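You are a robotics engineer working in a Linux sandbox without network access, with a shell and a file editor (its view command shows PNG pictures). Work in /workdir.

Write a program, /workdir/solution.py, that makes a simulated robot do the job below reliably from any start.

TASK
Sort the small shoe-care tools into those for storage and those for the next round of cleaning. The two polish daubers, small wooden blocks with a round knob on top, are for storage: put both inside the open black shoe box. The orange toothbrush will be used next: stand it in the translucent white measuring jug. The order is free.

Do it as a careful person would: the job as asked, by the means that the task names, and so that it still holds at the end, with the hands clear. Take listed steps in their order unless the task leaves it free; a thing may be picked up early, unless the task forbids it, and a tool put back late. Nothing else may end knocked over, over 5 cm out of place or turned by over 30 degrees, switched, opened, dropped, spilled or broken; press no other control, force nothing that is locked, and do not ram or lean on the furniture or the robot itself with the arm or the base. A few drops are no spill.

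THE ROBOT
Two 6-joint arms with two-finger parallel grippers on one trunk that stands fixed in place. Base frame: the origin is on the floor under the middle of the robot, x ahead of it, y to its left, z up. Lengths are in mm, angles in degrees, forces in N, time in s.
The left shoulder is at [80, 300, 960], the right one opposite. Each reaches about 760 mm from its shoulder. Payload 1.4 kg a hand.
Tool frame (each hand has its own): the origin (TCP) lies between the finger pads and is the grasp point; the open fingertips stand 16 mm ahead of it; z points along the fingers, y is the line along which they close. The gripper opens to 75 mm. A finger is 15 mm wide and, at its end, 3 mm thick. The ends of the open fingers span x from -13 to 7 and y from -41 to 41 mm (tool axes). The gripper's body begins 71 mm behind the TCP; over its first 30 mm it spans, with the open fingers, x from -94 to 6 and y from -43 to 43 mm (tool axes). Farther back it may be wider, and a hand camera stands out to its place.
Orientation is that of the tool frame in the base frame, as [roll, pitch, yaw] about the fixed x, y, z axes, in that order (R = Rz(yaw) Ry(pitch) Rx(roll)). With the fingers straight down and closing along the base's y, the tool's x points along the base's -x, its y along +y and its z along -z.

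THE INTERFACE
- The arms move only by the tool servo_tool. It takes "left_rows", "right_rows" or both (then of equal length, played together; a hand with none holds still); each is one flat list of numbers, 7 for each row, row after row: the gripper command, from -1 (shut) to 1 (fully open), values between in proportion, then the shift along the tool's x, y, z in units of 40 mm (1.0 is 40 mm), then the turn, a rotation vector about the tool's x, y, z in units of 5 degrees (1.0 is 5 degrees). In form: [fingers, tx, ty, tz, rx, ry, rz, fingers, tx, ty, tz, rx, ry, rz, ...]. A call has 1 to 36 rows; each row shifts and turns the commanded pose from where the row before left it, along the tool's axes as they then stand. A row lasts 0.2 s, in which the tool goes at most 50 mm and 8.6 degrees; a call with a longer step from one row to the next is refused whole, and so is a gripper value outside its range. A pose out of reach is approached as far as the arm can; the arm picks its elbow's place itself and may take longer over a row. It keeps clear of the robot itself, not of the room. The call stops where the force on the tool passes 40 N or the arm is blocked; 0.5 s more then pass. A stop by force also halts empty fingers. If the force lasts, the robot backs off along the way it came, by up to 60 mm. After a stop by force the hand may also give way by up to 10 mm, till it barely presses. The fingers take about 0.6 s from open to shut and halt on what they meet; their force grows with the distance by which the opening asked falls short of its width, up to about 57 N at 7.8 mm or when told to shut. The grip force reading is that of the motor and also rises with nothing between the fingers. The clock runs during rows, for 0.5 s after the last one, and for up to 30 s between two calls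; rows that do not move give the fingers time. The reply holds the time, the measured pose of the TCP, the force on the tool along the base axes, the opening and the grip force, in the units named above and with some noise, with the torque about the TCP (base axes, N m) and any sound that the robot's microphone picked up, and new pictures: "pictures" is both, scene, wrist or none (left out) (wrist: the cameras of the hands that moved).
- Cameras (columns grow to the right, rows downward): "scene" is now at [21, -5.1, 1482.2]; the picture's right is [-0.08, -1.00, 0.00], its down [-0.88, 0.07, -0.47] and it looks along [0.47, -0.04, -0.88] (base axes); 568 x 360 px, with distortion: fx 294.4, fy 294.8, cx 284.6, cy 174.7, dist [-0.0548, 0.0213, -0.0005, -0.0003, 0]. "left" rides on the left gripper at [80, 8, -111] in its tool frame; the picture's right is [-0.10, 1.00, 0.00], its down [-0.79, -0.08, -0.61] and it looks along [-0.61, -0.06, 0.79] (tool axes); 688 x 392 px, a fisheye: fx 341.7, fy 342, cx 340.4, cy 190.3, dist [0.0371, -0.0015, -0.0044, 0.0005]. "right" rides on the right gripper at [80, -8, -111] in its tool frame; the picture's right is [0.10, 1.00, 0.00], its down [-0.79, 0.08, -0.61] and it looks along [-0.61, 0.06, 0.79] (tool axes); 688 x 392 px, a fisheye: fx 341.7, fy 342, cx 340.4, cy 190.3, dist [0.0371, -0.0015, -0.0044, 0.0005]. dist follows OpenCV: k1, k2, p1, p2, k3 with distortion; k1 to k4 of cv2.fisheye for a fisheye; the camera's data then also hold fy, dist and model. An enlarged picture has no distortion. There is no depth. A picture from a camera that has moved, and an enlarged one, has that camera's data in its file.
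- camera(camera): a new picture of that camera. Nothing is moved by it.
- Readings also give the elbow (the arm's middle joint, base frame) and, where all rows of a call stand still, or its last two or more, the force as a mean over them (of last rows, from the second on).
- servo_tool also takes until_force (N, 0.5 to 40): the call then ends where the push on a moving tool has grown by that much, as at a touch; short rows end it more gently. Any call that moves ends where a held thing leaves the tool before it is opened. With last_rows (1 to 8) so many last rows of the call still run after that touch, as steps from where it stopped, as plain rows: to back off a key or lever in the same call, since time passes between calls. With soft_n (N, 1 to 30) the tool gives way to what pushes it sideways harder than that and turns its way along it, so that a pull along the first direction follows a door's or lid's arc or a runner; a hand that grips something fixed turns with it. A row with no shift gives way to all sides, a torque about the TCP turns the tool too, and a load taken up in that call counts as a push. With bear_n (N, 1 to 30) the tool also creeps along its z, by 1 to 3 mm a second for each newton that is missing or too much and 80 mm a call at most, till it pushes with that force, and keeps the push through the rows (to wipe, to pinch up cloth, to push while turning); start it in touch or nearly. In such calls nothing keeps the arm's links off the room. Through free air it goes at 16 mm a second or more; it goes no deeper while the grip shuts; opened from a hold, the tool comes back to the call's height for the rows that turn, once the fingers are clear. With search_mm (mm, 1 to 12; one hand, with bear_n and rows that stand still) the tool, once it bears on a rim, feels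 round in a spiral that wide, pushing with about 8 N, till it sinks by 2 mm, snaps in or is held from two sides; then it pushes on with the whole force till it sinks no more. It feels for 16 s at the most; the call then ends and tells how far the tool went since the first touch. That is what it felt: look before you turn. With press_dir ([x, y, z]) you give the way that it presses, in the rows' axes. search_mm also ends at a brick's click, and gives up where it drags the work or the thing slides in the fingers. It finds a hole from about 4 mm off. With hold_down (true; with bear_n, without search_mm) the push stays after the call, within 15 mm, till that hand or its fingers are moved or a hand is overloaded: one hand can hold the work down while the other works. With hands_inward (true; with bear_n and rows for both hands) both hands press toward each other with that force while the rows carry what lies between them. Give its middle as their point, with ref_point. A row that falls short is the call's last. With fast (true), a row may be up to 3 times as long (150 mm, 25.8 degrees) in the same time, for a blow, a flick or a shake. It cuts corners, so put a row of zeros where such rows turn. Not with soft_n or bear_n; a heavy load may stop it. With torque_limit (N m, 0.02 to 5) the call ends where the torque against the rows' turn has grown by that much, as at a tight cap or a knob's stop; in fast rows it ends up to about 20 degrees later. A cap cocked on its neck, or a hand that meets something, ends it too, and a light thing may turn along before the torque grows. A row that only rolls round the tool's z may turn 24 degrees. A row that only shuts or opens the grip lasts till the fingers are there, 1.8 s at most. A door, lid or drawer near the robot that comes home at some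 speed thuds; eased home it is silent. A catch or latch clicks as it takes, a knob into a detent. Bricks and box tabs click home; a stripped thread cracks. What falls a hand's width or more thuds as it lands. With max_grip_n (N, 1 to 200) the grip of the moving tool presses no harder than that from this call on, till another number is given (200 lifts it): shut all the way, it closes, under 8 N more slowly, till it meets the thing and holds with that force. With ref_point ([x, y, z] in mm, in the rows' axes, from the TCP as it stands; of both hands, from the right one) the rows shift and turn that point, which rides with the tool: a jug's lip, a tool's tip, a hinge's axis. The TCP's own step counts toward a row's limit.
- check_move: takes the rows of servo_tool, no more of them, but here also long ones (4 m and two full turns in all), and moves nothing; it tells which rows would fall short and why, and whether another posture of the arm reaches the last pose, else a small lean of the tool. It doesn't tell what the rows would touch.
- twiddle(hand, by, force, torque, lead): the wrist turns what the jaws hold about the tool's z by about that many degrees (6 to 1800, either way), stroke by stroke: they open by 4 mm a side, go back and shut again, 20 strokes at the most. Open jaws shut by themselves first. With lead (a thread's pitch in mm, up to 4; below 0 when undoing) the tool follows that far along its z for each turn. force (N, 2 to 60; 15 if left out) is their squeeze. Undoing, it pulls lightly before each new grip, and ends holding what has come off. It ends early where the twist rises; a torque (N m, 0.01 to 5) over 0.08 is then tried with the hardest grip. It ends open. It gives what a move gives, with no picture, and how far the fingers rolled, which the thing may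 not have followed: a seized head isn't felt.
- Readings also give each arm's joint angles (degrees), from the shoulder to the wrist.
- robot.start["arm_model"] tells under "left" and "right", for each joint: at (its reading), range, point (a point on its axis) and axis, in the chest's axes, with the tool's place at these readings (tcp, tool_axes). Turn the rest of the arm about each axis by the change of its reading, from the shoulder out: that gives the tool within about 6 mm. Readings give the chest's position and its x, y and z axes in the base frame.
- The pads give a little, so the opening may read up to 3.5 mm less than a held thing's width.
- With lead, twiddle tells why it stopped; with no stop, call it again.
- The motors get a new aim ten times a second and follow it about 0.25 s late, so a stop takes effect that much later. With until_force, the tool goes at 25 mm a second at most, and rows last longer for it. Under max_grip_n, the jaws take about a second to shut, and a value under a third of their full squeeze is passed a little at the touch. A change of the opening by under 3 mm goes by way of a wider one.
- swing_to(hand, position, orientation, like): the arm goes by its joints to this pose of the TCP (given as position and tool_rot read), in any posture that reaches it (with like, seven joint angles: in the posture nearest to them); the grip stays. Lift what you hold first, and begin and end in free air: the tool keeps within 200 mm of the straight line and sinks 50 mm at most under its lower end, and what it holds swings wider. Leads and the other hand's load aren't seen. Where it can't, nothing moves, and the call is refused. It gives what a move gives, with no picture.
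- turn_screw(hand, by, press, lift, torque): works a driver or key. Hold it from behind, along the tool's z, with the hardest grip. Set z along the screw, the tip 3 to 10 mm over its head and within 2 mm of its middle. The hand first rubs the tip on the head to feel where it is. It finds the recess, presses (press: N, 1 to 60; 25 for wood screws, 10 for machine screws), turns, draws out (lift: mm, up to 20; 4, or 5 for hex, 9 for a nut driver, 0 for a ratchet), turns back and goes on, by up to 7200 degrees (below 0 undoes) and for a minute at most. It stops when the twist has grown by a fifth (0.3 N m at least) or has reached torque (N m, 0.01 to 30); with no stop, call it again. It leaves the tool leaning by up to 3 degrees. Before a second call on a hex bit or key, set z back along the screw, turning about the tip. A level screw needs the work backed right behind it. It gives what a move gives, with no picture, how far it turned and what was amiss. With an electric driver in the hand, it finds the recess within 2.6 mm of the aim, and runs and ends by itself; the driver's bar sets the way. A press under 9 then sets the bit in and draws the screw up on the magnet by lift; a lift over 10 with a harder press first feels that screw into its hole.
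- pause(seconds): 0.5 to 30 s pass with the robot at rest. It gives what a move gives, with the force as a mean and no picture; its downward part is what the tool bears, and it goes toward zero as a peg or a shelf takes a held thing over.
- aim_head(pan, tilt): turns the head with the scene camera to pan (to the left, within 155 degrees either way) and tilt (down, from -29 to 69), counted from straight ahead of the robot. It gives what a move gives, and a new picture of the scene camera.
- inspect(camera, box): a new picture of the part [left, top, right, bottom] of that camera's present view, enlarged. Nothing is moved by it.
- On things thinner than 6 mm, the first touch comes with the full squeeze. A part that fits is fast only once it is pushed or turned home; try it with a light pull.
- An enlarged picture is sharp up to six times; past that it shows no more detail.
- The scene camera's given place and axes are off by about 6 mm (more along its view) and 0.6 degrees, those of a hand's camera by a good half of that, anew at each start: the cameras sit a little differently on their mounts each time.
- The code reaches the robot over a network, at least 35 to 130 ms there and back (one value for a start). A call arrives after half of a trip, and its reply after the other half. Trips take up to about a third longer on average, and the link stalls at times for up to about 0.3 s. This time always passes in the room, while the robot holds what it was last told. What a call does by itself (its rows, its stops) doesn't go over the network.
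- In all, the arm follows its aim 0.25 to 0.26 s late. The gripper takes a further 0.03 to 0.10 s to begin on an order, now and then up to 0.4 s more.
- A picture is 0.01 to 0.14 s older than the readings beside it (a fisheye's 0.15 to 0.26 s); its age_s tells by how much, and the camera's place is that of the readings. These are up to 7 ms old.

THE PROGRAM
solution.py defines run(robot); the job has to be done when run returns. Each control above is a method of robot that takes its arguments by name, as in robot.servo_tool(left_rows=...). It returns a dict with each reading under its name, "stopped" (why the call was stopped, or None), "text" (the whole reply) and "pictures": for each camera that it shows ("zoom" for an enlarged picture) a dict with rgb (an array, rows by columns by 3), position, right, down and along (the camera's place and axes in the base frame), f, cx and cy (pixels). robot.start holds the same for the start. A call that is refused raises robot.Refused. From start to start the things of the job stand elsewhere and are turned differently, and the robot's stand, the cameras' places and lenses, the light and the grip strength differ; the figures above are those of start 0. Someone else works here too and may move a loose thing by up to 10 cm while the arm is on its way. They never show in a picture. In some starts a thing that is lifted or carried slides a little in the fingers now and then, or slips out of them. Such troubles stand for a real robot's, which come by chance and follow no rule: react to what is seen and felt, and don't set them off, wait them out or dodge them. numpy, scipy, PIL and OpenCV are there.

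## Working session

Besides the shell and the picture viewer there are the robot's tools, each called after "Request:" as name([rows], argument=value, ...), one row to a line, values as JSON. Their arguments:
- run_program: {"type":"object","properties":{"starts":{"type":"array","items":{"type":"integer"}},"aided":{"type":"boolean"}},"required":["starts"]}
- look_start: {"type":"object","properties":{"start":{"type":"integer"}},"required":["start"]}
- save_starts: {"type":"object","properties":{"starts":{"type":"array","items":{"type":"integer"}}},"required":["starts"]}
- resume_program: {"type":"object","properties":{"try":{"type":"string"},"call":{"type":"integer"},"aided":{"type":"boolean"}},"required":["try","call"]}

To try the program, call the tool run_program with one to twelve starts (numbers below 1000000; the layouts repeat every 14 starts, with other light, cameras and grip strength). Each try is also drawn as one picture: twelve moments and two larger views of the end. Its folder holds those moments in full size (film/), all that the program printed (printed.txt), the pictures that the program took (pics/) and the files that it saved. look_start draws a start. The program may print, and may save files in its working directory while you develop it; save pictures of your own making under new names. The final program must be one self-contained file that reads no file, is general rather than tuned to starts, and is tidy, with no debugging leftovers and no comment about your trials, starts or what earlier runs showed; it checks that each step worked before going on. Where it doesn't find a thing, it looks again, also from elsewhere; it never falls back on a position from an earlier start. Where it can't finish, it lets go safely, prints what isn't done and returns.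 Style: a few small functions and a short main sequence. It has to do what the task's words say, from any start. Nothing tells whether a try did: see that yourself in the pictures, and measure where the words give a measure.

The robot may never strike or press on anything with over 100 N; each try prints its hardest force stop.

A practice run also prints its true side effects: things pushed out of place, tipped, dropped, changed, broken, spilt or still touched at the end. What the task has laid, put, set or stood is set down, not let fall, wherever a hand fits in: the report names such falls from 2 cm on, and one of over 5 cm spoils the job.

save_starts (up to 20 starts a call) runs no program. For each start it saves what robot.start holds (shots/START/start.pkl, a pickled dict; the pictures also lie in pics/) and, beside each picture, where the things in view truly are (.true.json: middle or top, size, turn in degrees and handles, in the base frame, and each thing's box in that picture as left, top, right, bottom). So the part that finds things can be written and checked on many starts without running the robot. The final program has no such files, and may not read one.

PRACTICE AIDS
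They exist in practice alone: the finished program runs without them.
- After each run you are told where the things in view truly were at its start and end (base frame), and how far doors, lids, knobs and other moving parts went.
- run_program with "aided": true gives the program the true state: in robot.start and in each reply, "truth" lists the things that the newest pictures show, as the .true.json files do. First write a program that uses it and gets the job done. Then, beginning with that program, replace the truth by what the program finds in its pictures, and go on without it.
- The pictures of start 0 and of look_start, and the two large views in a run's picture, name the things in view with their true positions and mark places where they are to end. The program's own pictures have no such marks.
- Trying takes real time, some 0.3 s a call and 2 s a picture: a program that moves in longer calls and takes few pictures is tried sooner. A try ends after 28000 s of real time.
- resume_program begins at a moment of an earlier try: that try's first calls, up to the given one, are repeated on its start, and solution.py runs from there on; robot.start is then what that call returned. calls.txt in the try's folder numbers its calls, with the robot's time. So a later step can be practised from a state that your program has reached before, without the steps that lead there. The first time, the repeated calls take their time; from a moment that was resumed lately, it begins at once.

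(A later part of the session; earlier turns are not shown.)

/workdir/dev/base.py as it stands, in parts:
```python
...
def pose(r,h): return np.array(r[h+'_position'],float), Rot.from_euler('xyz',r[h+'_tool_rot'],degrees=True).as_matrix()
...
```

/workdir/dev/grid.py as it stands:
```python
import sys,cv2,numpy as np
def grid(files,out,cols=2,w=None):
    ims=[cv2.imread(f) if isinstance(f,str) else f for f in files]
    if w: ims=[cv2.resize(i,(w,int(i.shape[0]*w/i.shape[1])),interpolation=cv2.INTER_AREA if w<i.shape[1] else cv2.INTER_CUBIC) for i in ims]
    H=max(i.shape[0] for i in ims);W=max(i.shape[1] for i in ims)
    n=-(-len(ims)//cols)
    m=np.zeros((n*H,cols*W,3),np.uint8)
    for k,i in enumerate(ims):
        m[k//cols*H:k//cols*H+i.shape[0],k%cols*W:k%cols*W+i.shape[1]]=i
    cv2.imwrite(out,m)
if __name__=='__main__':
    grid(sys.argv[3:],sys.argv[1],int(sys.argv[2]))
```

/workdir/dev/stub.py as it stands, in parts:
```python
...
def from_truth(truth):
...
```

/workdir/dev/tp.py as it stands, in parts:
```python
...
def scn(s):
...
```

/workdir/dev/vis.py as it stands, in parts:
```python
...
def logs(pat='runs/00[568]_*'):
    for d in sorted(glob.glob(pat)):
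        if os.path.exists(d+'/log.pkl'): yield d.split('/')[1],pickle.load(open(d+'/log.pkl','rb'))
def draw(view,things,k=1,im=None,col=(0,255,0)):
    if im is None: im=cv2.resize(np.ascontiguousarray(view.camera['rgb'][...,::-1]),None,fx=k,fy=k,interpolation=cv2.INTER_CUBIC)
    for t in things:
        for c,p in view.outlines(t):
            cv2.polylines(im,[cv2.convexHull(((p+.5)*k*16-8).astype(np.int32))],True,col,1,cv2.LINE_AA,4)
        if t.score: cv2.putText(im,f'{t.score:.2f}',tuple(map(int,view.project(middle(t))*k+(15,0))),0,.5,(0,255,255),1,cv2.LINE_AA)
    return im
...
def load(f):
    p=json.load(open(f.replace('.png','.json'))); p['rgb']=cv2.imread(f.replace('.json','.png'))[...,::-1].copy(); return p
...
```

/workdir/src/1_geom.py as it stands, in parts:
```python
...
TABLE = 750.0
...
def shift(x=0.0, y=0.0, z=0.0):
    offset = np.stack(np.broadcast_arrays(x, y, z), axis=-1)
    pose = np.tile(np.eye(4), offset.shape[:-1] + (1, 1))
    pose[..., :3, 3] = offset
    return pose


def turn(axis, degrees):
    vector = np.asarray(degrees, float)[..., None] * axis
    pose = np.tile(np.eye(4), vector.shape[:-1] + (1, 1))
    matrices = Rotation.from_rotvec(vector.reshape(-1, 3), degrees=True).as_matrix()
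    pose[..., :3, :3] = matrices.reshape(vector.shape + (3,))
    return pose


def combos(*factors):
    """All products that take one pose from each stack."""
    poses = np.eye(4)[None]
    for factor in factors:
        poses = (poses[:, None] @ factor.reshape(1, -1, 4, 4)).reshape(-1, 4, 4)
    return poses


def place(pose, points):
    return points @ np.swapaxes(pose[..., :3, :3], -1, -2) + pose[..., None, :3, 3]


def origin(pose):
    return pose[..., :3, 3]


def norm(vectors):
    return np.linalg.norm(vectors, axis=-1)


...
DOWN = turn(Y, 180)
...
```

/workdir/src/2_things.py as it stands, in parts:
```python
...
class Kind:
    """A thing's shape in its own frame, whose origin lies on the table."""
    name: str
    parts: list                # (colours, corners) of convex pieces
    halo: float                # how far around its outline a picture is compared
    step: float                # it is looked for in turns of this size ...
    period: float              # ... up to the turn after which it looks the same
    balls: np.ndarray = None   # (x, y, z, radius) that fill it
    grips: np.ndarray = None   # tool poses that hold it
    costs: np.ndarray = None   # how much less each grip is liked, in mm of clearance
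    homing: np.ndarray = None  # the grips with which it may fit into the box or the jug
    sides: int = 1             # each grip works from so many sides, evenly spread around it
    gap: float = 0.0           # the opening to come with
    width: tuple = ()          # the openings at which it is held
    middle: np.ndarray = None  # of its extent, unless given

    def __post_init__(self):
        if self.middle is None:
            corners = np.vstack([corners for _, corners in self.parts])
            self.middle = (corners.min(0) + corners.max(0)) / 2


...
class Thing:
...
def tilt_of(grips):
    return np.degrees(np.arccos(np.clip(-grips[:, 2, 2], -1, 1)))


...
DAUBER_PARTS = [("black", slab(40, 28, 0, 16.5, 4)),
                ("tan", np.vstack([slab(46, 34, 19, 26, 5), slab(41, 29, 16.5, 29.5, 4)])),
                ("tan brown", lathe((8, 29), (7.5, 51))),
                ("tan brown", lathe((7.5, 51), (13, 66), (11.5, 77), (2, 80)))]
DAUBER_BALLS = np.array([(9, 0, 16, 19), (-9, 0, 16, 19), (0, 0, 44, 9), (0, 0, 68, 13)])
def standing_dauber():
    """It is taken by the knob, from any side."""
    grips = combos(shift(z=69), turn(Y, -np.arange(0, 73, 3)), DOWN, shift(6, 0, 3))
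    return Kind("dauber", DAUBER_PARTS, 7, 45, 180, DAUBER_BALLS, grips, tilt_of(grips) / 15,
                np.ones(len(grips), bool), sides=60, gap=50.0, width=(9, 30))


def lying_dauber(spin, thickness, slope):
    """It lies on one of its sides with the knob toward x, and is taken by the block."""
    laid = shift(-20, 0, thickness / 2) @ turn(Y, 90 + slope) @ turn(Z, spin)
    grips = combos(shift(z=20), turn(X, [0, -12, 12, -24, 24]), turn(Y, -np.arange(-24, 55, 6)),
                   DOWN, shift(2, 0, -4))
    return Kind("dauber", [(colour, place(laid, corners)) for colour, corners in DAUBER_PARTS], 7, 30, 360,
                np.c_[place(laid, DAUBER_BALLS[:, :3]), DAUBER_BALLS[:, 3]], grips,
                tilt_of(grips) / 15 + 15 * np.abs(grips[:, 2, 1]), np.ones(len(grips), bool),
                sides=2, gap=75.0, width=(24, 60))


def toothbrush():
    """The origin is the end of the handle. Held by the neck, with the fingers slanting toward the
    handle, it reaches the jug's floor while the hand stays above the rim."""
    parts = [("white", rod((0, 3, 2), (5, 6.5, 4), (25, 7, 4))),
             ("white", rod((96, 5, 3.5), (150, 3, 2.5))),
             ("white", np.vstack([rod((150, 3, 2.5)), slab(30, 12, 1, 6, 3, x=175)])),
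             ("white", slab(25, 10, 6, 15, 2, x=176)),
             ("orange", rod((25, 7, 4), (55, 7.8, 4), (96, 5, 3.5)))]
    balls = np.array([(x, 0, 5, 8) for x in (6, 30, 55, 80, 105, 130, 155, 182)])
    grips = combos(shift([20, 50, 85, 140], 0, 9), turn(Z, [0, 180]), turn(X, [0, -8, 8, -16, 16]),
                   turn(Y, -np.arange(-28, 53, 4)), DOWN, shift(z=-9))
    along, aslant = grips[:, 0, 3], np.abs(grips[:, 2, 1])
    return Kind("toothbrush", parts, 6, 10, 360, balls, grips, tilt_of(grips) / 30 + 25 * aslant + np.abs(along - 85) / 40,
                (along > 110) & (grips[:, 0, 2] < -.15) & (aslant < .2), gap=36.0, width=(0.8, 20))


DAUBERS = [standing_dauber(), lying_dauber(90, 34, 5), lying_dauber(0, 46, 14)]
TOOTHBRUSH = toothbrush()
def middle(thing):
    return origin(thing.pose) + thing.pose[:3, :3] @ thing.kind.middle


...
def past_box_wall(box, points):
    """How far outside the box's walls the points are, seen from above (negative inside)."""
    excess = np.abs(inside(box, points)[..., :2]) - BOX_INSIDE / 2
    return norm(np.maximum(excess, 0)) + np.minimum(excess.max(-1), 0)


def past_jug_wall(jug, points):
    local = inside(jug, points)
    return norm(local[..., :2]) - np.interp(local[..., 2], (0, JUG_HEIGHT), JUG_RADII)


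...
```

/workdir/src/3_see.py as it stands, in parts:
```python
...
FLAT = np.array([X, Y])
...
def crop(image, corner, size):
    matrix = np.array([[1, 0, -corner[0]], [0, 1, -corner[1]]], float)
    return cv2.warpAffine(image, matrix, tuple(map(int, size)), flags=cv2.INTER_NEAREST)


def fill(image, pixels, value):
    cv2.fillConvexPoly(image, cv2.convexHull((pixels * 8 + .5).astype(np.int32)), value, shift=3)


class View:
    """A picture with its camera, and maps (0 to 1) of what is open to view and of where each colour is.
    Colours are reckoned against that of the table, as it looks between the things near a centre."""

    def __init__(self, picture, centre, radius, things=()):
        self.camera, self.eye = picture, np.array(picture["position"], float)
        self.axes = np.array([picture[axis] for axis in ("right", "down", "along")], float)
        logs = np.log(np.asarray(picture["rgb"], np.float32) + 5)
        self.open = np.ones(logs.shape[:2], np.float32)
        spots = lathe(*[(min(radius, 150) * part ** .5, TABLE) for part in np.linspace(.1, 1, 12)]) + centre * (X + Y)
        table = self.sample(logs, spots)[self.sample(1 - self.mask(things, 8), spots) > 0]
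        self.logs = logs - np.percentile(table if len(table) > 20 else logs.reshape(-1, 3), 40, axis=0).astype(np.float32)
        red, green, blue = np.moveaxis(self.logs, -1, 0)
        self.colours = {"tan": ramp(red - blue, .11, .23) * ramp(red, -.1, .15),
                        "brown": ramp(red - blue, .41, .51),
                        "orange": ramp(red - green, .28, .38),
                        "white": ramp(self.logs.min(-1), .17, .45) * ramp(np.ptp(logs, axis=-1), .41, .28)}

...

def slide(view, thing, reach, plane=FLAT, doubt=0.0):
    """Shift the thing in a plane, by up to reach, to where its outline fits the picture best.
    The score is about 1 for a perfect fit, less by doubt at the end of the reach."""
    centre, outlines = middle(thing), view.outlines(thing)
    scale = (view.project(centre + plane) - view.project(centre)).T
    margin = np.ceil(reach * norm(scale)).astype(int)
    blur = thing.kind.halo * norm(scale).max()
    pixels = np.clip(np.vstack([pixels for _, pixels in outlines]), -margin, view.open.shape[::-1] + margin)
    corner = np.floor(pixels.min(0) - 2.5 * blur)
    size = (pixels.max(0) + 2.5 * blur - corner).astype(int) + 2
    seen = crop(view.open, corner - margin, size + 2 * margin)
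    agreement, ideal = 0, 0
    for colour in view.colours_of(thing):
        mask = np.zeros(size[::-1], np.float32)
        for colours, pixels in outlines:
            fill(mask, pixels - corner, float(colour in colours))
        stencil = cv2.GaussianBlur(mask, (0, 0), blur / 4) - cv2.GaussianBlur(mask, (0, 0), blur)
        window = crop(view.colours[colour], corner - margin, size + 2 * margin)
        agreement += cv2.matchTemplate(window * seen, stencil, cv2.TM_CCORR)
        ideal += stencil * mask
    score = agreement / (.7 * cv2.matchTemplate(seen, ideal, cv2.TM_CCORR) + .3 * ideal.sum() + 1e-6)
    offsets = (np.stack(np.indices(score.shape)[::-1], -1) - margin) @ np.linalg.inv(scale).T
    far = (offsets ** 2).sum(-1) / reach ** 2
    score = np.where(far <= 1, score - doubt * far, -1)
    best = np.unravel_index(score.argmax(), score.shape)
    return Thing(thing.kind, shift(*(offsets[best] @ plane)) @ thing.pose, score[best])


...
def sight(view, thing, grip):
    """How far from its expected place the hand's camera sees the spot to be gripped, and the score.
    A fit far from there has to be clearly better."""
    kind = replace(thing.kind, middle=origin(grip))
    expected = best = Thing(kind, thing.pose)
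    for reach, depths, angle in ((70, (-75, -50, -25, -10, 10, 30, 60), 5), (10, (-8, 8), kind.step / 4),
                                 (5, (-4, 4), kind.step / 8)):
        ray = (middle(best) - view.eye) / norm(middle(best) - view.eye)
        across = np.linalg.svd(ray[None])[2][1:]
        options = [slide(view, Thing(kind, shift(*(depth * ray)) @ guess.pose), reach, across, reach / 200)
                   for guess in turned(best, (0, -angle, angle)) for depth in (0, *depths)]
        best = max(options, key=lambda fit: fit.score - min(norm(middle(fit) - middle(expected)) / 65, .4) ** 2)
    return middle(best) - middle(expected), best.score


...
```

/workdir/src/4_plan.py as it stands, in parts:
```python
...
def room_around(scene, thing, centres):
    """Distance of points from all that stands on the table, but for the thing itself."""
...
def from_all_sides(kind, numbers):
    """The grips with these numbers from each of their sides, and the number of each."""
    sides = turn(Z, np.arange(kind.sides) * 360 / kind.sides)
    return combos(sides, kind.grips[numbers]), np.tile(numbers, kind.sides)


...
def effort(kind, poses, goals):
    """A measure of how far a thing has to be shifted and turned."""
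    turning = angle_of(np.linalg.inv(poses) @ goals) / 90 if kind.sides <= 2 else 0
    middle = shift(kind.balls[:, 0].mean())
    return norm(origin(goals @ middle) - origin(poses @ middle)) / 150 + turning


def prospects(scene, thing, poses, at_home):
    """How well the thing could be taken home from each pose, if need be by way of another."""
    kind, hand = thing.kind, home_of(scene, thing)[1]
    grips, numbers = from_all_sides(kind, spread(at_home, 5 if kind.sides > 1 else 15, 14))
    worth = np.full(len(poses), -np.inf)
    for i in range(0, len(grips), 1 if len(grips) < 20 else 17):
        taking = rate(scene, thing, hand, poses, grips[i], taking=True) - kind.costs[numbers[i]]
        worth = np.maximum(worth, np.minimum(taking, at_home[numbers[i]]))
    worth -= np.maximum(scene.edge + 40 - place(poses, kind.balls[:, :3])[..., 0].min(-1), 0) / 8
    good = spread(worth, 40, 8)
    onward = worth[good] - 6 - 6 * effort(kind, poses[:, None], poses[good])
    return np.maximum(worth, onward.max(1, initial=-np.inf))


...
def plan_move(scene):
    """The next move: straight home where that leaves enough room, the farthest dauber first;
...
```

```bash
cd /workdir && grep -v "want \[0, 0, 0\]" runs/012_start105/trace.txt | sed -n '26,80p' | sed -E 's/ gap [0-9.]+//; s/\{\} //; s/ t [0-9.]+//; s/  play //' | cut -c1-215
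```

```text
survey sho[605, 236]/88:0.68 mea[573, -381]/-22:0.96 too[518, -90]/-73:0.93 dau[676, 41]/98:0.87 inbox dau[636, 165]/13:0.73 injug 0 edge 482.0 5.0s
 M r too -> jug Q25 tilt 24
right 15 ok at [542, -162, 931] F [-2.9, -0.5, -0.1] want [538, -158, 926] rot [1, 1, 0] sp 20 J [4, 53, 46, 76, 65, 76] cmd [540, -159, 928] csp 20 lag [0.1, 0.5, 0.0, 0.2, 0.6, 0.1] | 
right 7 ok at [535, -154, 821] F [-13.6, -1.0, 1.6] want [538, -158, 817] rot [-1, 0, 0] sp 16 J [4, 68, 44, 74, 65, 77] cmd [535, -154, 815] csp 16 lag [0.1, 1.6, -1.7, 0.9, -0.6, 0.1] | 
right 2 ok at [538, -156, 817] F [-7.7, -0.6, 0.9] want [537, -157, 818] rot [0, 0, 0] sp 16 J [4, 69, 42, 74, 66, 77] cmd [537, -157, 812] csp 14 lag [0.1, 1.4, -1.7, 1.1, -0.6, 0.2] | 
  sight [9, 6, -4] 0.91
right 3 ok at [545, -151, 803] F [-12.3, -0.9, 0.2] want [547, -148, 807] rot [0, -1, 0] sp 8 J [5, 74, 34, 77, 67, 78] cmd [546, -149, 801] csp 6 lag [0.2, 1.5, -2.7, 1.4, -0.1, 0.2] | 
right 2 ok at [548, -149, 804] F [7.8, -0.5, -1.7] want [546, -149, 806] rot [0, 0, 0] sp 9 J [5, 75, 32, 78, 67, 78] cmd [547, -147, 804] csp 7 lag [0.1, -0.2, 0.4, -0.1, 0.3, 0.1] | 
right 5 ok at [537, -132, 769] F [9.1, -0.8, -0.9] want [541, -130, 776] rot [0, -1, 0] sp 15 J [7, 74, 42, 69, 67, 80] cmd [540, -128, 776] csp 15 lag [0.2, -0.5, -0.4, -0.0, 0.6, 0.3] | 
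right 2 ok at [541, -130, 776] F [-1.0, -0.7, -1.2] want [540, -130, 774] rot [0, 0, 0] sp 16 J [7, 74, 41, 69, 66, 80] cmd [543, -127, 781] csp 16 lag [0.2, -0.8, 0.6, -0.6, 0.5, 0.4] | 
right 9 ok at [536, -125, 878] F [-3.1, 0.2, -2.1] want [540, -131, 908] rot [1, -1, 0] sp 14 J [8, 59, 46, 73, 66, 80] cmd [540, -128, 908] csp 15 lag [-0.7, -1.0, -4.6, 4.1, 1.0, -0.6] | 
  take True
right 20 ok at [588, -361, 1068] F [6.2, -1.1, 3.3] want [589, -364, 1066] rot [-1, 0, 0] sp 22 J [-12, 34, 48, 56, 65, -25] cmd [587, -371, 1094] csp 12 lag [-1.5, 2.7, -10.0, 6.1, 1.6, -0.4] | 
  bring True
  aim True [547, -389, 755]
right 12 ok at [576, -378, 917] F [7.5, -3.3, -2.1] want [575, -378, 914] rot [0, 0, 0] sp 109 J [-15, 31, 89, 20, 64, -27] cmd [578, -386, 939] csp 99 lag [-1.3, -1.0, -2.9, 2.9, 1.5, -0.1] | 
  lower True dz 10
right 11 ok at [602, -372, 1062] F [-9.5, 2.3, -5.9] want [601, -369, 1070] rot [0, 0, 0] sp 18 J [-13, 37, 46, 54, 65, -26] cmd [603, -369, 1075] csp 15 lag [0.3, 1.5, -5.3, 3.4, -0.4, 0.5] | 
right 9 ok at [374, -379, 1119] F [2.9, -0.7, 3.7] want [370, -380, 1120] rot [0, -1, 0] sp 80 J [-14, -13, 92, 57, 90, 0] cmd [370, -377, 1131] csp 74 lag [0.5, -0.7, -2.0, 1.6, -0.7, 0.5] | 
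survey sho[605, 236]/88:0.70 mea[574, -382]/-22:0.92 dau[676, 41]/96:0.86 inbox dau[636, 165]/16:0.73 injug 1 edge 482.0 4.0s
 M r dau -> [607, 20] Q5 tilt 66
right 18 ok at [652, -7, 949] F [3.2, 0.9, 1.7] want [652, -3, 943] rot [0, 0, 1] sp 26 J [19, 56, 51, 14, 53, -20] cmd [654, -4, 958] csp 23 lag [0.2, 0.4, -2.6, 1.9, 0.0, -0.7] | 
right 7 ok at [655, -2, 838] F [-3.7, -1.4, 3.0] want [652, -3, 835] rot [0, 1, 0] sp 43 J [19, 65, 60, -5, 52, -20] cmd [655, -1, 844] csp 40 lag [0.1, -0.2, -1.3, 2.0, 0.2, -0.9] | 
right 2 ok at [651, -3, 833] F [-12.7, -3.5, 1.6] want [653, -3, 835] rot [0, 0, 0] sp 42 J [19, 65, 61, -4, 52, -20] cmd [653, -1, 842] csp 40 lag [0.2, -0.3, -1.6, 1.9, -0.0, -0.4] | 
  sight [20, 66, 14] 0.41
  take False
right 10 ok at [652, -2, 970] F [4.5, 0.9, 0.2] want [651, -3, 977] rot [0, 0, 0] sp 15 J [19, 58, 42, 22, 52, -20] cmd [652, -1, 987] csp 11 lag [0.2, 0.5, -4.8, 4.1, -0.3, -0.3] | 
right 18 ok at [374, -378, 1126] F [3.1, -0.4, 3.5] want [370, -380, 1120] rot [0, 0, -1] sp 80 J [-14, -14, 92, 57, 90, -1] cmd [369, -378, 1136] csp 73 lag [-0.2, -0.4, -2.0, 1.9, -0.3, 0.6] | 
survey sho[608, 237]/89:0.69 mea[574, -382]/-22:0.92 dau[676, 41]/96:0.85 inbox dau[635, 165]/62:0.70 injug 1 edge 482.0 3.8s
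 M r dau -> [587, -20] Q0 tilt 57
right 18 ok at [642, 0, 954] F [-11.9, -5.4, -1.9] want [642, 9, 951] rot [0, 0, 1] sp 23 J [24, 53, 50, 22, 76, -9] cmd [644, 5, 965] csp 20 lag [0.4, 1.1, -3.9, 2.3, -0.1, -0.5] | 
right 2 ok at [643, 8, 950] F [-12.0, -5.6, -2.2] want [642, 7, 952] rot [0, 0, 0] sp 23 J [25, 54, 48, 22, 75, -10] cmd [644, 12, 962] csp 18 lag [0.3, 0.6, -3.6, 2.4, -0.1, -0.8] | 
right 7 ok at [645, 11, 849] F [2.2, 1.3, 1.1] want [642, 9, 842] rot [0, 0, 0] sp 47 J [25, 60, 61, 3, 75, -10] cmd [645, 12, 854] csp 43 lag [0.2, -0.5, -0.3, 0.7, -0.1, -0.7] | 
right 2 ok at [642, 10, 841] F [1.2, 1.6, 1.3] want [643, 9, 844] rot [0, 0, 0] sp 46 J [25, 60, 63, 2, 75, -10] cmd [642, 10, 850] csp 45 lag [0.1, -0.7, -0.6, 1.1, -0.2, -0.6] | 
  sight [10, 24, 18] 0.61
right 5 ok at [652, 34, 850] F [-3.6, -1.7, 1.7] want [655, 36, 851] rot [0, 0, -1] sp 41 J [26, 62, 61, -5, 76, -9] cmd [655, 37, 860] csp 40 lag [0.3, -0.0, -1.9, 1.4, -0.8, -0.1] | 
  sight [-5, -1, 1] 0.74
right 2 ok at [651, 37, 850] F [4.5, 2.0, 0.9] want [650, 35, 852] rot [0, 0, 0] sp 46 J [27, 62, 61, -5, 77, -9] cmd [654, 38, 862] csp 42 lag [0.2, -0.7, -1.1, 1.3, -0.7, -0.0] | 
right 6 ok at [680, 62, 830] F [-15.4, -8.1, 1.8] want [681, 63, 832] rot [0, 0, 0] sp 7 J [28, 77, 36, 5, 78, -8] cmd [684, 64, 844] csp 5 lag [0.2, 1.6, -6.2, 4.2, -0.5, -0.5] | 
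right 9 ok at [672, 58, 957] F [-0.4, 0.0, -2.3] want [673, 58, 975] rot [1, -2, 0] sp 20 J [28, 60, 45, 5, 78, -8] cmd [674, 61, 989] csp 15 lag [0.3, -0.8, -3.6, 1.8, -0.2, -0.7] | 
  take True
right 6 ok at [589, -16, 960] F [9.9, 4.1, -0.2] want [587, -21, 957] rot [0, 1, 0] sp 68 J [20, 41, 72, 12, 50, -26] cmd [589, -18, 985] csp 64 lag [-0.1, -2.0, -1.2, 1.6, 0.2, -0.7] | 
right 2 ok at [587, -21, 957] F [5.5, 2.5, -0.9] want [587, -20, 958] rot [0, 0, 0] sp 67 J [19, 41, 73, 12, 50, -27] cmd [587, -21, 982] csp 64 lag [0.1, -1.8, -1.9, 2.3, -0.2, -0.7] | 
  bring True
right 10 ok at [588, -20, 847] F [2.4, 0.9, 2.1] want [587, -21, 830] rot [0, 1, 0] sp 95 J [19, 50, 85, -9, 50, -27] cmd [591, -21, 855] csp 93 lag [-0.1, -0.4, -1.2, 1.3, -0.1, -0.8] | 
right 3 ok at [585, -21, 829] F [-4.9, -2.0, 0.6] want [587, -21, 835] rot [0, 0, 0] sp 94 J [19, 52, 84, -9, 50, -27] cmd [591, -21, 843] csp 91 lag [-0.1, -0.8, -1.5, 1.4, -0.0, -0.5] | 
  lower True dz 10
right 10 ok at [588, -20, 932] F [3.4, 1.0, -1.9] want [588, -19, 951] rot [1, -2, 0] sp 70 J [19, 43, 74, 10, 50, -27] cmd [588, -19, 967] csp 70 lag [-0.1, -3.4, 0.0, -0.2, 0.4, 0.0] | 
right 17 ok at [371, -380, 1128] F [1.8, 1.1, 0.1] want [370, -380, 1120] rot [0, 2, 0] sp 80 J [-15, -15, 93, 56, 89, -1] cmd [362, -385, 1133] csp 81 lag [-3.1, -2.1, 1.1, -0.1, 3.4, -0.8] | 
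survey sho[605, 236]/88:0.72 mea[574, -382]/-22:0.92 dau[594, -28]/-50:0.91 inbox dau[636, 165]/13:0.76 injug 1 edge 486.0 3.7s
 M l dau -> box Q21 tilt 36
left 17 ok at [558, -6, 964] F [-7.7, 4.7, -3.4] want [564, -9, 966] rot [0, -1, 0] sp 24 J [31, 46, 52, 42, 89, 0] cmd [562, -5, 986] csp 24 lag [0.2, -0.5, -3.1, 1.7, 0.0, -0.1] | 
left 7 ok at [569, -11, 866] F [-5.2, 3.7, 1.1] want [564, -9, 858] rot [1, 1, 0] sp 36 J [31, 55, 56, 32, 90, 0] cmd [571, -10, 880] csp 32 lag [0.2, -0.7, -1.6, 1.5, -0.1, 0.3] | 
left 2 ok at [566, -9, 858] F [-6.4, 3.1, 0.3] want [565, -9, 860] rot [0, 0, 0] sp 34 J [31, 55, 56, 33, 90, -1] cmd [568, -9, 874] csp 32 lag [0.2, -1.0, -1.5, 1.7, -0.3, 0.2] | 
  sight [6, 6, -10] 0.95
```

```bash
cd /workdir && ls runs/012_start105/pics/*_right.png runs/010_start104/pics/*_right.png | tr '\n' ' '; python3 - <<'EOF'
import sys,glob; sys.path.insert(0,'dev')
from grid import grid
a=sorted(glob.glob('runs/012_start105/pics/*_right.png'))[2:5]+sorted(glob.glob('runs/010_start104/pics/*_right.png'))[-2:]
print(a); grid(a[:2]+a[3:],'dev/v.png',2)
EOF
```

```text
runs/010_start104/pics/000_right.png runs/010_start104/pics/045_right.png runs/010_start104/pics/049_right.png runs/010_start104/pics/078_right.png runs/010_start104/pics/109_right.png runs/010_start104/pics/123_right.png runs/012_start105/pics/000_right.png runs/012_start105/pics/048_right.png runs/012_start105/pics/079_right.png runs/012_start105/pics/094_right.png runs/012_start105/pics/096_right.png ['runs/012_start105/pics/079_right.png', 'runs/012_start105/pics/094_right.png', 'runs/012_start105/pics/096_right.png', 'runs/010_start104/pics/109_right.png', 'runs/010_start104/pics/123_right.png']
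```

View /workdir/dev/v.png

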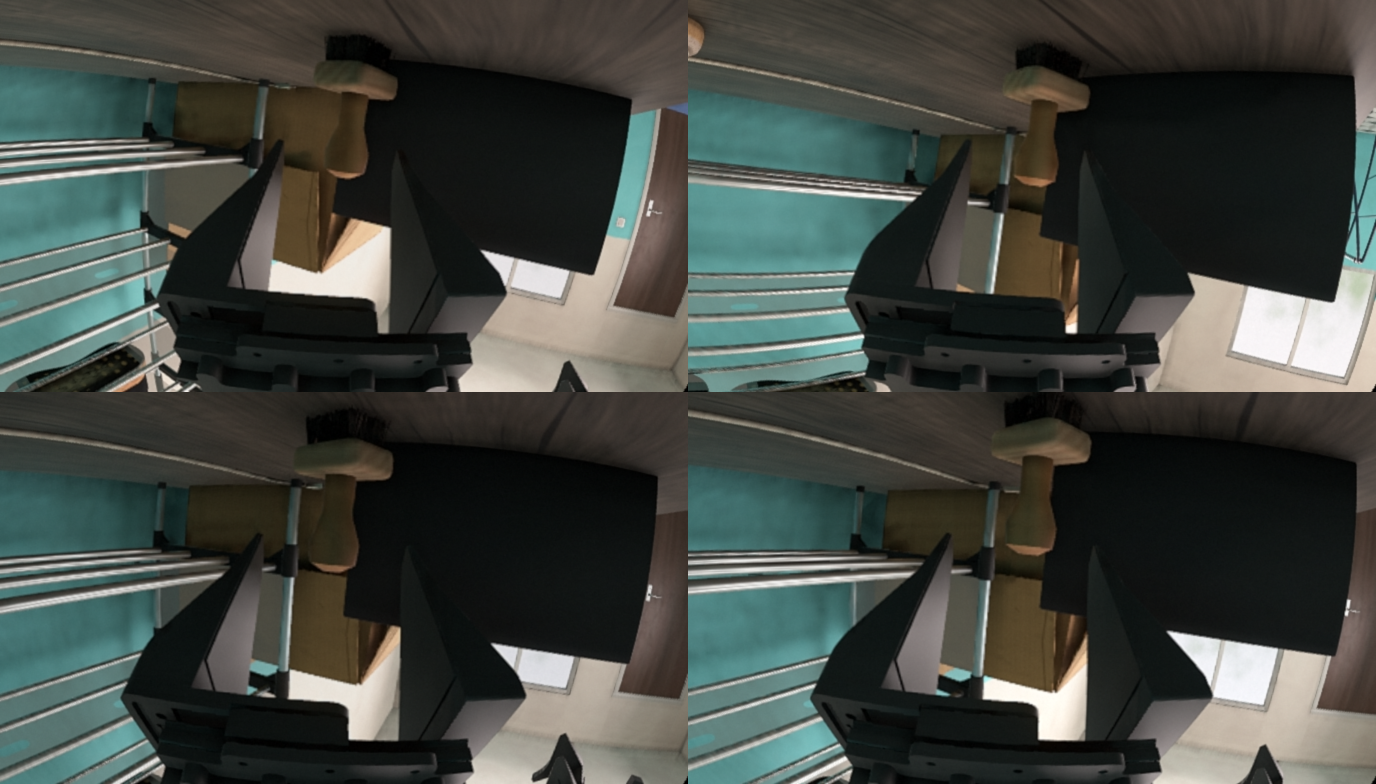

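```bash
cd /workdir && cp src/3_see.py dev/3_see_v1.py && python3 - <<'EOF'
s=open('src/3_see.py').read()
s=s.replace('''class View:
''','''def edges_of(image):
    """Two maps that hold the strength (up to 1) and the doubled direction of a colour image's edges."""
    smooth = cv2.GaussianBlur(image, (0, 0), EDGE_BLUR)
    down, right = np.gradient(smooth, axis=(0, 1))
    strength = (right ** 2 + down ** 2).sum(-1, keepdims=True) + EDGE_FLOOR ** 2
    return np.stack([(right ** 2 - down ** 2).sum(-1), (2 * right * down).sum(-1)], -1) / strength


EDGE_BLUR, EDGE_FLOOR, EDGE_SHARE = 1.5, .04, .5


class View:
''')
s=s.replace('''        red, green, blue = np.moveaxis(self.logs, -1, 0)
''','''        self.edges = edges_of(logs)
        red, green, blue = np.moveaxis(self.logs, -1, 0)
''')
s=s.replace('''def slide(view, thing, reach, plane=FLAT, doubt=0.0):''','''def slide(view, thing, reach, plane=FLAT, doubt=0.0, by_edges=0.0):''')
s=s.replace('''    offsets = (np.stack(np.indices(score.shape)''','''    if by_edges:
        drawing = np.zeros(size[::-1], np.float32)
        for colours, pixels in outlines:
            fill(drawing, pixels - corner, 1 + len(colours) / 10)
        stencil = edges_of(drawing[..., None])
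        window = crop(view.edges, corner - margin, size + 2 * margin)
        score += by_edges * (cv2.matchTemplate(window, stencil, cv2.TM_CCORR) / (stencil ** 2).sum() / .6 - score)
    offsets = (np.stack(np.indices(score.shape)''')
s=s.replace("reach, across, reach / 200)","reach, across, reach / 200, EDGE_SHARE)")
open('src/3_see.py','w').write(s)
EOF
cat > dev/t11.py <<'EOF'
exec(open('dev/vis.py').read())
def cases():
    for f,xy,yw in (('012_start105/pics/079',(676,41),96),('012_start105/pics/094',(676,41),96),('012_start105/pics/096',(686,65),96),('010_start104/pics/109',(657,33),23),('010_start104/pics/123',(657,33),21)):
        th=Thing(DAUBERS[0],shift(*xy,TABLE+(18 if '096' in f else 0))@turn(Z,yw)); yield f[4:12],load(f'runs/{f}_right.png'),th,shift(z=67),[th]
    for n,L in logs('runs/008*'):
        for e in L:
            if e['label']=='hover':
                sc=from_truth([t for t in e['all'] if t.get('tilt',0)<30])
                yield n[9:],e['wrist'],Thing(TOOTHBRUSH if e['kind']=='toothbrush' else DAUBERS[0],e['pose']),e['grip'],sc.standing
C=list(cases())
def test(C,show=()):
    out=[];ims=[]
    for i,(n,p,th,g,st) in enumerate(C):
        v=View(p,origin(th.pose@g),90,st); d,s=sight(v,th,g); ray=origin(th.pose@g)-v.eye; ray/=norm(ray)
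        out.append((th.kind.name[0],n,s,d,d@ray))
        if i in show: ims.append(draw(v,[Thing(th.kind,shift(*d)@th.pose,s)])[:260,170:520])
    if ims: grid(ims,'dev/v.png',5,w=350)
    return out
if __name__=='__main__':
    R={}
    for EDGE_SHARE in (0,.5):
        t0=time.time(); R[EDGE_SHARE]=test(C,range(20) if EDGE_SHARE else ()); print(time.time()-t0)
    for k in 'dt':
        print(*[f'{a[1]}: {a[2]:.2f}/{b[2]:.2f} r{a[4]:.0f}/{b[4]:.0f}'+(f' {a[3].round()}{b[3].round()}' if norm(a[3]-b[3])>8 else '') for a,b in zip(R[0],R[.5]) if a[0]==k],sep=' | ')
EOF
python3 dev/t11.py
```

```text
26.743078231811523Traceback (most recent call last):
  File "/workdir/dev/t11.py", line 22, in <module>
    t0=time.time(); R[EDGE_SHARE]=test(C,range(20) if EDGE_SHARE else ()); print(time.time()-t0)
                                  ~~~~^^^^^^^^^^^^^^^^^^^^^^^^^^^^^^^^^^^
  File "/workdir/dev/t11.py", line 14, in test
    v=View(p,origin(th.pose@g),90,st); d,s=sight(v,th,g); ray=origin(th.pose@g)-v.eye; ray/=norm(ray)
                                           ~~~~~^^^^^^^^
  File "<string>", line 489, in sight
  File "<string>", line 439, in slide
cv2.error: OpenCV(4.12.0) /io/opencv/modules/imgproc/src/templmatch.cpp:1168: error: (-215:Assertion failed) (depth == CV_8U || depth == CV_32F) && type == _templ.type() && _img.dims() <= 2 in function 'matchTemplate'
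```

View /workdir/dev/v.png

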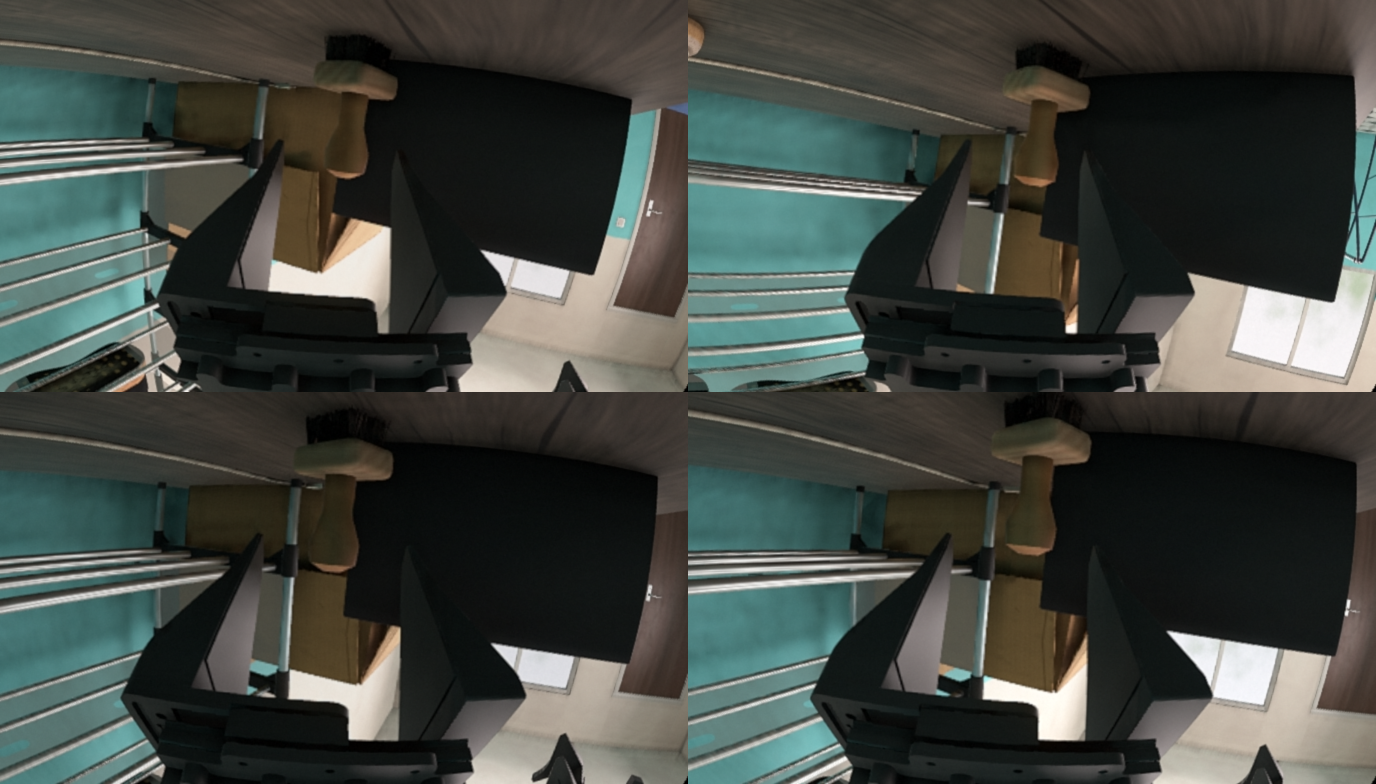

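```bash
cd /workdir && sed -i 's/    smooth = cv2.GaussianBlur(image, (0, 0), EDGE_BLUR)/    smooth = np.atleast_3d(cv2.GaussianBlur(image, (0, 0), EDGE_BLUR))/; s/edges_of(drawing\[..., None\])/edges_of(drawing)/' src/3_see.py && python3 dev/t11.py
```

```text
28.00058603286743
45.601686000823975
start105: 0.42/0.73 r68/10 [20. 65. 14.][-3. 12. 14.] | start105: 0.53/0.79 r10/18 [ 2. 14. 19.][ 7. 20. 17.] | start105: 0.52/0.68 r0/-4 | start104: 0.26/0.70 r-0/-6 | start104: 0.44/0.77 r-0/-6 | 14: 0.95/1.13 r4/4 | 14: 0.95/1.06 r10/10 | 15: 0.83/0.95 r4/-0 | 15: 0.95/1.16 r-0/0 | 16: 0.73/0.81 r6/14 [-4. -5. -2.][ -5. -11.  -8.] | 16: 0.92/1.05 r10/10 | 17: 0.80/0.77 r10/10 | 17: 0.52/0.48 r6/6 | 20: 0.78/0.98 r4/10 | 20: 0.53/0.80 r4/4 | 20: 0.90/0.99 r-0/0 | 22: 0.94/0.96 r6/4 | 22: 0.33/0.38 r-4/8 [-9. -1. -3.][  4.   6. -14.] | 22: 0.23/0.22 r-0/-0 | 22: 0.94/1.01 r4/6 | 23: 0.84/0.89 r10/10 | 23: 0.94/1.12 r6/6 | 24: 0.77/0.86 r-4/-10 | 24: 0.80/0.93 r-4/-10 | 25: 0.70/0.83 r6/6 | 25: 0.94/1.04 r4/4 | 26: 0.77/0.57 r-67/4 [-63. -26.   1.][ 5. -2.  1.] | 26: 0.92/1.06 r6/6 | 27: 0.93/1.05 r6/6 | 27: 0.96/1.14 r6/6 | 32: 0.58/0.54 r4/4 | 32: 0.97/1.12 r4/-0
14: 0.53/0.65 r-65/-65 | 14: 0.87/1.04 r10/10 | 14: 0.86/1.10 r6/6 | 15: 0.73/0.91 r-2/-2 | 16: 0.87/1.08 r12/12 | 17: 0.85/1.04 r2/2 | 17: 0.90/1.08 r4/4 | 20: 0.92/1.12 r6/6 | 20: 0.89/1.10 r6/2 | 22: -0.00/0.73 r0/-67 [-1. -1. -1.][-30. -67.  39.] | 22: 0.90/1.08 r10/10 | 22: 0.84/1.08 r4/6 | 23: 0.88/1.09 r4/-0 | 24: 0.93/0.85 r-8/-6 | 24: 0.93/1.12 r-0/-4 | 25: 0.65/1.01 r-3/-46 [  7. -30.   0.][-35. -38.  10.] | 25: 0.75/0.91 r-2/-2 | 26: 0.79/1.02 r10/10 | 27: 0.84/1.03 r-0/0 | 32: 0.78/1.03 r-6/4 [  5. -18.   7.][  8. -21.  -3.] | 32: 0.92/1.14 r-0/2 | 32: 0.90/1.11 r4/4
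```

View /workdir/dev/v.png

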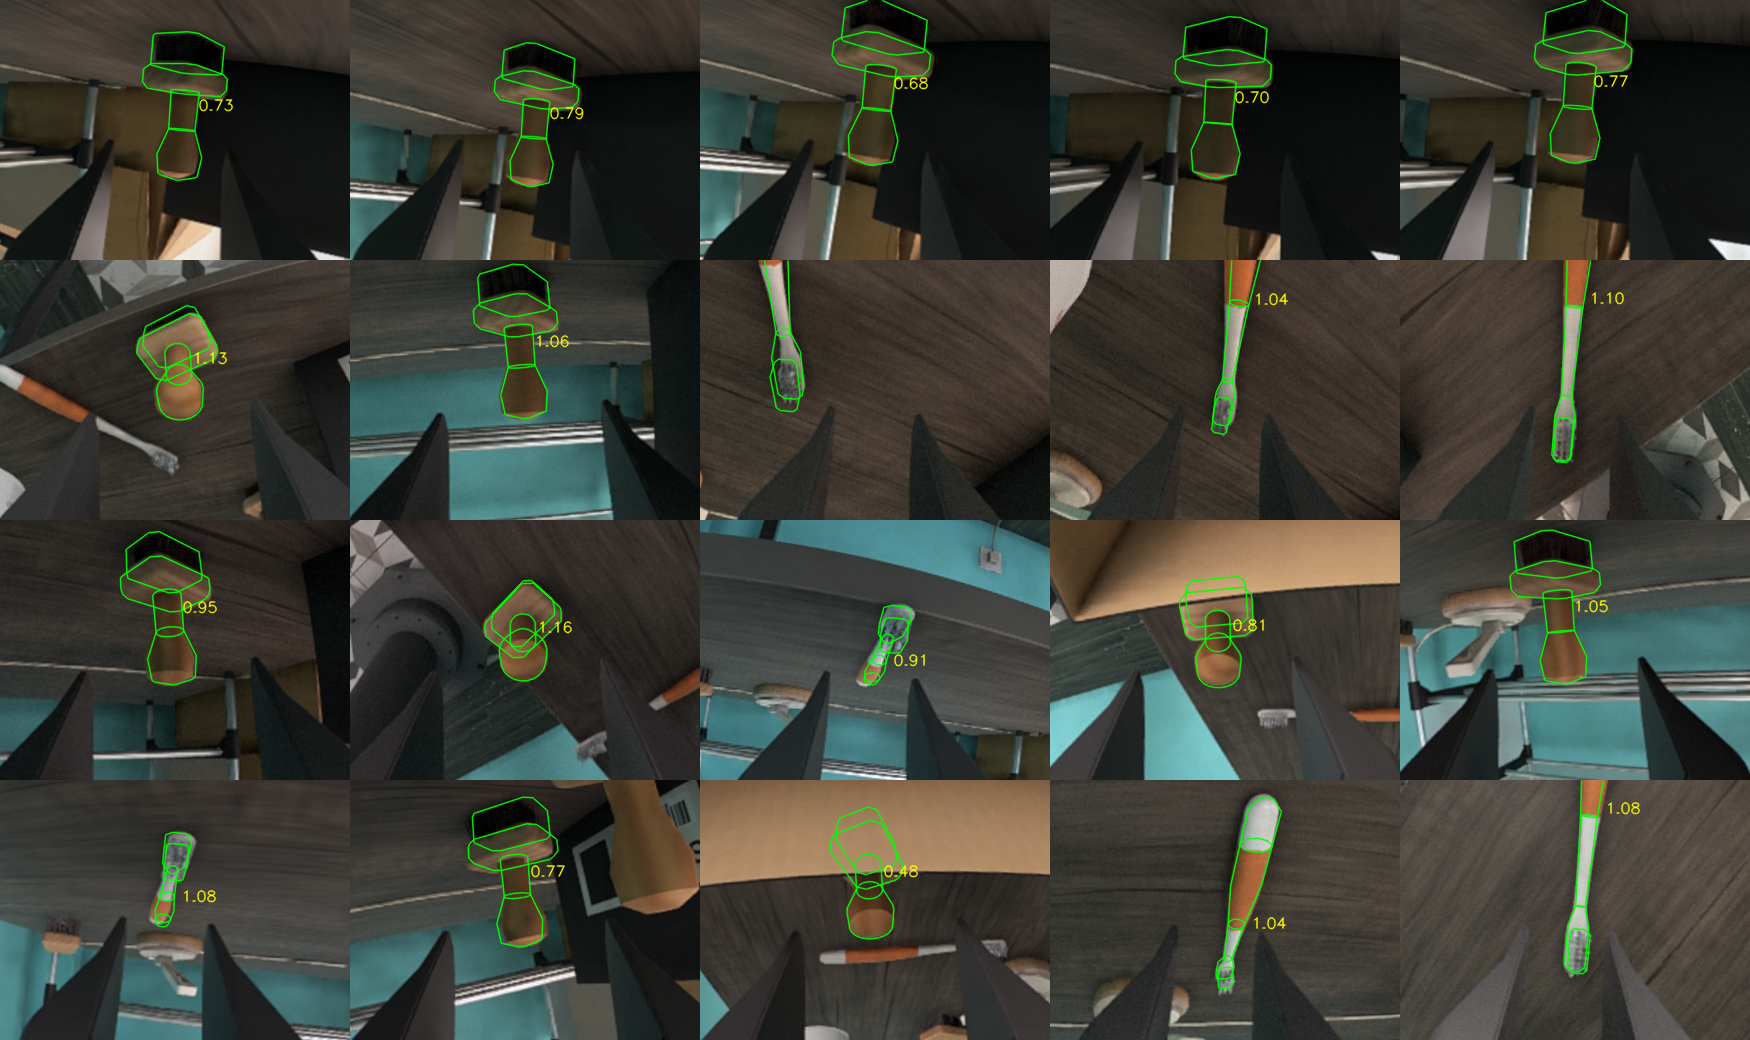

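```bash
cd /workdir && cat > dev/mc.py <<'EOF'
import sys
src=open('dev/tp.py').read().split("if __name__")[0]; exec(src)
from multiprocessing import Pool
def dropped(seed,what):
    rng=np.random.default_rng(seed); sc=scn(seed%14)
    brush=[t for t in sc.loose if t.kind is TOOTHBRUSH][0]; daubers=[t for t in sc.loose if t is not brush]
    if what=='t':
        th,home=brush,sc.jug
        for d,x in zip(daubers,(-50,50)): sc.loose.remove(d); sc.in_box.append(Thing(d.kind,sc.box.pose@shift(x,0,3)))
    else:
        th,home=daubers[rng.integers(2)],sc.box; th.kind=DAUBERS[rng.choice([0,1,1,1,2])]
    a,b=middle(th),middle(home); k=th.kind
    for _ in range(2000):
        c=a+(b-a)*rng.uniform(0,1.05)+rng.normal(0,40,3)
        P=shift(c[0],c[1],TABLE)@turn(Z,rng.uniform(0,360))@shift(-k.middle[0]); p=place(P,k.balls[:,:3])
        if (room_around(sc,th,p)-k.balls[:,3]).min()>0 and c[0]>sc.edge+5 and past_box_wall(sc.box,p).min()>0 and past_jug_wall(sc.jug,p).min()>0: th.pose=P; return sc,th,(room_around(sc,th,p)-k.balls[:,3]).min()
def one(a):
    sc,th,room=dropped(*a); start=f'{a[0]} k{DAUBERS.index(th.kind) if a[1]=="d" else ""} {middle(th)[:2].round()} yaw {np.degrees(np.arctan2(th.pose[1,0],th.pose[0,0])):.0f} room {room:.0f}'; Q=[]; t0=time.time()
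    for k in range(8):
        if not sc.loose: break
        m=plan_move(sc)
        if not m: return False,start,Q,time.time()-t0
        Q.append(round(m.quality)); sc.loose.remove(m.thing); (sc.in_box if m.home else sc.loose).append(Thing(m.thing.kind,m.goal))
    return not sc.loose,start,Q,time.time()-t0
if __name__=='__main__':
    n=int(sys.argv[2])
    with Pool(2) as P: R=P.map(one,[(s,sys.argv[1]) for s in range(n)],1)
    print('ok',sum(r[0] for r in R),'of',n,'lowQ',sum(r[0] and min(r[2])<3 for r in R),'moves',np.mean([len(r[2]) for r in R]),'time',np.mean([r[3] for r in R]))
    for r in R:
        if not r[0] or min(r[2])<3: print(r[0],r[1],r[2])
EOF
time python3 dev/mc.py t 56; time python3 dev/mc.py d 42
```

```text
ok 53 of 56 lowQ 4 moves 1.6964285714285714 time 3.7560592804636275
True 5 k [ 514. -128.] yaw -0 room 14 [-3, 10, 12, 15]
True 7 k [ 578. -300.] yaw 168 room 14 [-6]
True 19 k [578. -86.] yaw 112 room 1 [-4, 21]
False 21 k [ 631. -397.] yaw -133 room 3 []
False 24 k [630.  16.] yaw -143 room 14 []
True 42 k [ 505. -218.] yaw 34 room 24 [-5, 25]
False 52 k [674. -19.] yaw -6 room 5 []
ok 26 of 42 lowQ 6 moves 3.4285714285714284 time 8.716866459165301
False 4 k2 [616. 270.] yaw 136 room 16 [28, 25]
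False 5 k2 [668.  79.] yaw -105 room 2 [26, 12, 21, 25]
False 7 k1 [732.  44.] yaw 109 room 11 [23, 20]
False 8 k1 [663. 166.] yaw 152 room 20 [24, 23, 25]
False 10 k2 [711. 234.] yaw 56 room 25 [25, 24, 25]
True 12 k1 [645.  73.] yaw 151 room 0 [15, 14, 1]
False 13 k2 [553. 135.] yaw 27 room 8 [27, 15]
False 15 k1 [638. 234.] yaw 119 room 7 [28, 15]
False 16 k1 [596.  88.] yaw 139 room 6 [25, 15]
True 18 k1 [601. 191.] yaw 140 room 6 [28, 25, -2]
False 19 k1 [700.  65.] yaw -166 room 19 [26, 11, 19, 25]
True 20 k1 [622.  13.] yaw -130 room 15 [26, 20, 25, -3]
False 22 k1 [586.  68.] yaw -4 room 8 [24, 25, 25]
True 23 k1 [586.  76.] yaw 149 room 20 [25, 24, 0]
False 26 k1 [713.  96.] yaw -48 room 19 [23, 15]
False 28 k2 [719.  43.] yaw -126 room 36 [27, 20, 25]
False 33 k1 [742.  35.] yaw -82 room 39 [26, 11, 19, 25]
False 35 k1 [581.  34.] yaw -12 room 18 [20, 4, 25]
True 37 k1 [586. 107.] yaw -178 room 18 [25, 24, 2]
True 38 k1 [553. 128.] yaw -172 room 27 [24, 25, 13, 2]
False 39 k1 [726.  -8.] yaw -85 room 24 [26, 15]
False 40 k1 [665. 107.] yaw 115 room 7 [23, 15]
real	1m48.796s
user	3m28.784s
sys	0m0.630s

real	3m7.596s
user	6m1.436s
sys	0m2.704s
```

```bash
cd /workdir && cp -r src dev/src_v2 && python3 - <<'EOF'
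s=open('src/2_things.py').read()
s=s.replace('''    sides: int = 1             # each grip works from so many sides, evenly spread around it
''','''    sides: tuple = (0,)        # each grip also works turned by these angles about the origin
''')
s=s.replace("sides=60, gap=50.0","sides=tuple(range(0, 360, 6)), gap=50.0")
a=s.index('def lying_dauber'); b=s.index('def toothbrush')
s=s[:a]+'''def lying_dauber(spin, slope):
    """It lies on one of its sides with the knob over the origin, and is taken by that."""
    laid = shift(z=13) @ turn(Y, 90 + slope) @ turn(Z, spin) @ shift(z=-67)
    grips = combos(shift(z=11), turn(X, [0, -10, 10, -20, 20]), turn(Y, -np.arange(-24, 61, 4)), DOWN, shift(3, 0, -9))
    return Kind("dauber", [(colours, place(laid, corners)) for colours, corners in DAUBER_PARTS], 7, 30, 360,
                np.c_[place(laid, DAUBER_BALLS[:, :3]), DAUBER_BALLS[:, 3]], grips,
                tilt_of(grips) / 15 + 15 * np.abs(grips[:, 2, 1]), np.ones(len(grips), bool),
                sides=tuple(end + side for end in (0, 180) for side in range(-50, 51, 10)), gap=48.0, width=(9, 50))


'''+s[b:]
s=s.replace("lying_dauber(90, 34, 5), lying_dauber(0, 46, 14)","lying_dauber(90, 5), lying_dauber(0, 14)")
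open('src/2_things.py','w').write(s)
s=open('src/4_plan.py').read()
s=s.replace('''    sides = turn(Z, np.arange(kind.sides) * 360 / kind.sides)
    return combos(sides, kind.grips[numbers]), np.tile(numbers, kind.sides)''','''    return combos(turn(Z, kind.sides), kind.grips[numbers]), np.tile(numbers, len(kind.sides))''')
s=s.replace("if kind.sides <= 2 else 0","if kind is not DAUBERS[0] else 0")
s=s.replace("5 if kind.sides > 1 else 15","15 if kind is TOOTHBRUSH else 5")
open('src/4_plan.py','w').write(s)
EOF
time python3 dev/mc.py d 42
```

```text
ok 30 of 42 lowQ 2 moves 3.5714285714285716 time 10.172380401974632
False 4 k2 [615. 291.] yaw 136 room 14 [28, 25]
False 7 k1 [742.  -1.] yaw 109 room 54 [23, 20]
False 8 k1 [650. 135.] yaw 152 room 7 [24, 21, 25]
False 10 k2 [719. 178.] yaw -58 room 33 [25, 24, 25]
True 12 k1 [685.  94.] yaw 151 room 32 [23, 15, 2]
False 15 k1 [646. 260.] yaw 119 room 10 [28, 15]
False 16 k1 [744.  17.] yaw 2 room 86 [25, 15]
True 17 k2 [630. 148.] yaw 13 room 17 [25, 16, 20, 0]
False 18 k1 [600. 220.] yaw 140 room 3 [28, 25]
False 26 k1 [722. 180.] yaw 93 room 5 [23, 15]
False 33 k1 [714.   0.] yaw -82 room 59 [26, 12, 21, 25]
False 37 k1 [587. 140.] yaw -178 room 1 [25, 24]
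False 38 k1 [641. 156.] yaw 25 room 7 [23, 25, 13]
False 40 k1 [697. 126.] yaw 50 room 12 [23, 15]
real	3m34.557s
user	7m3.477s
sys	0m2.264s
```

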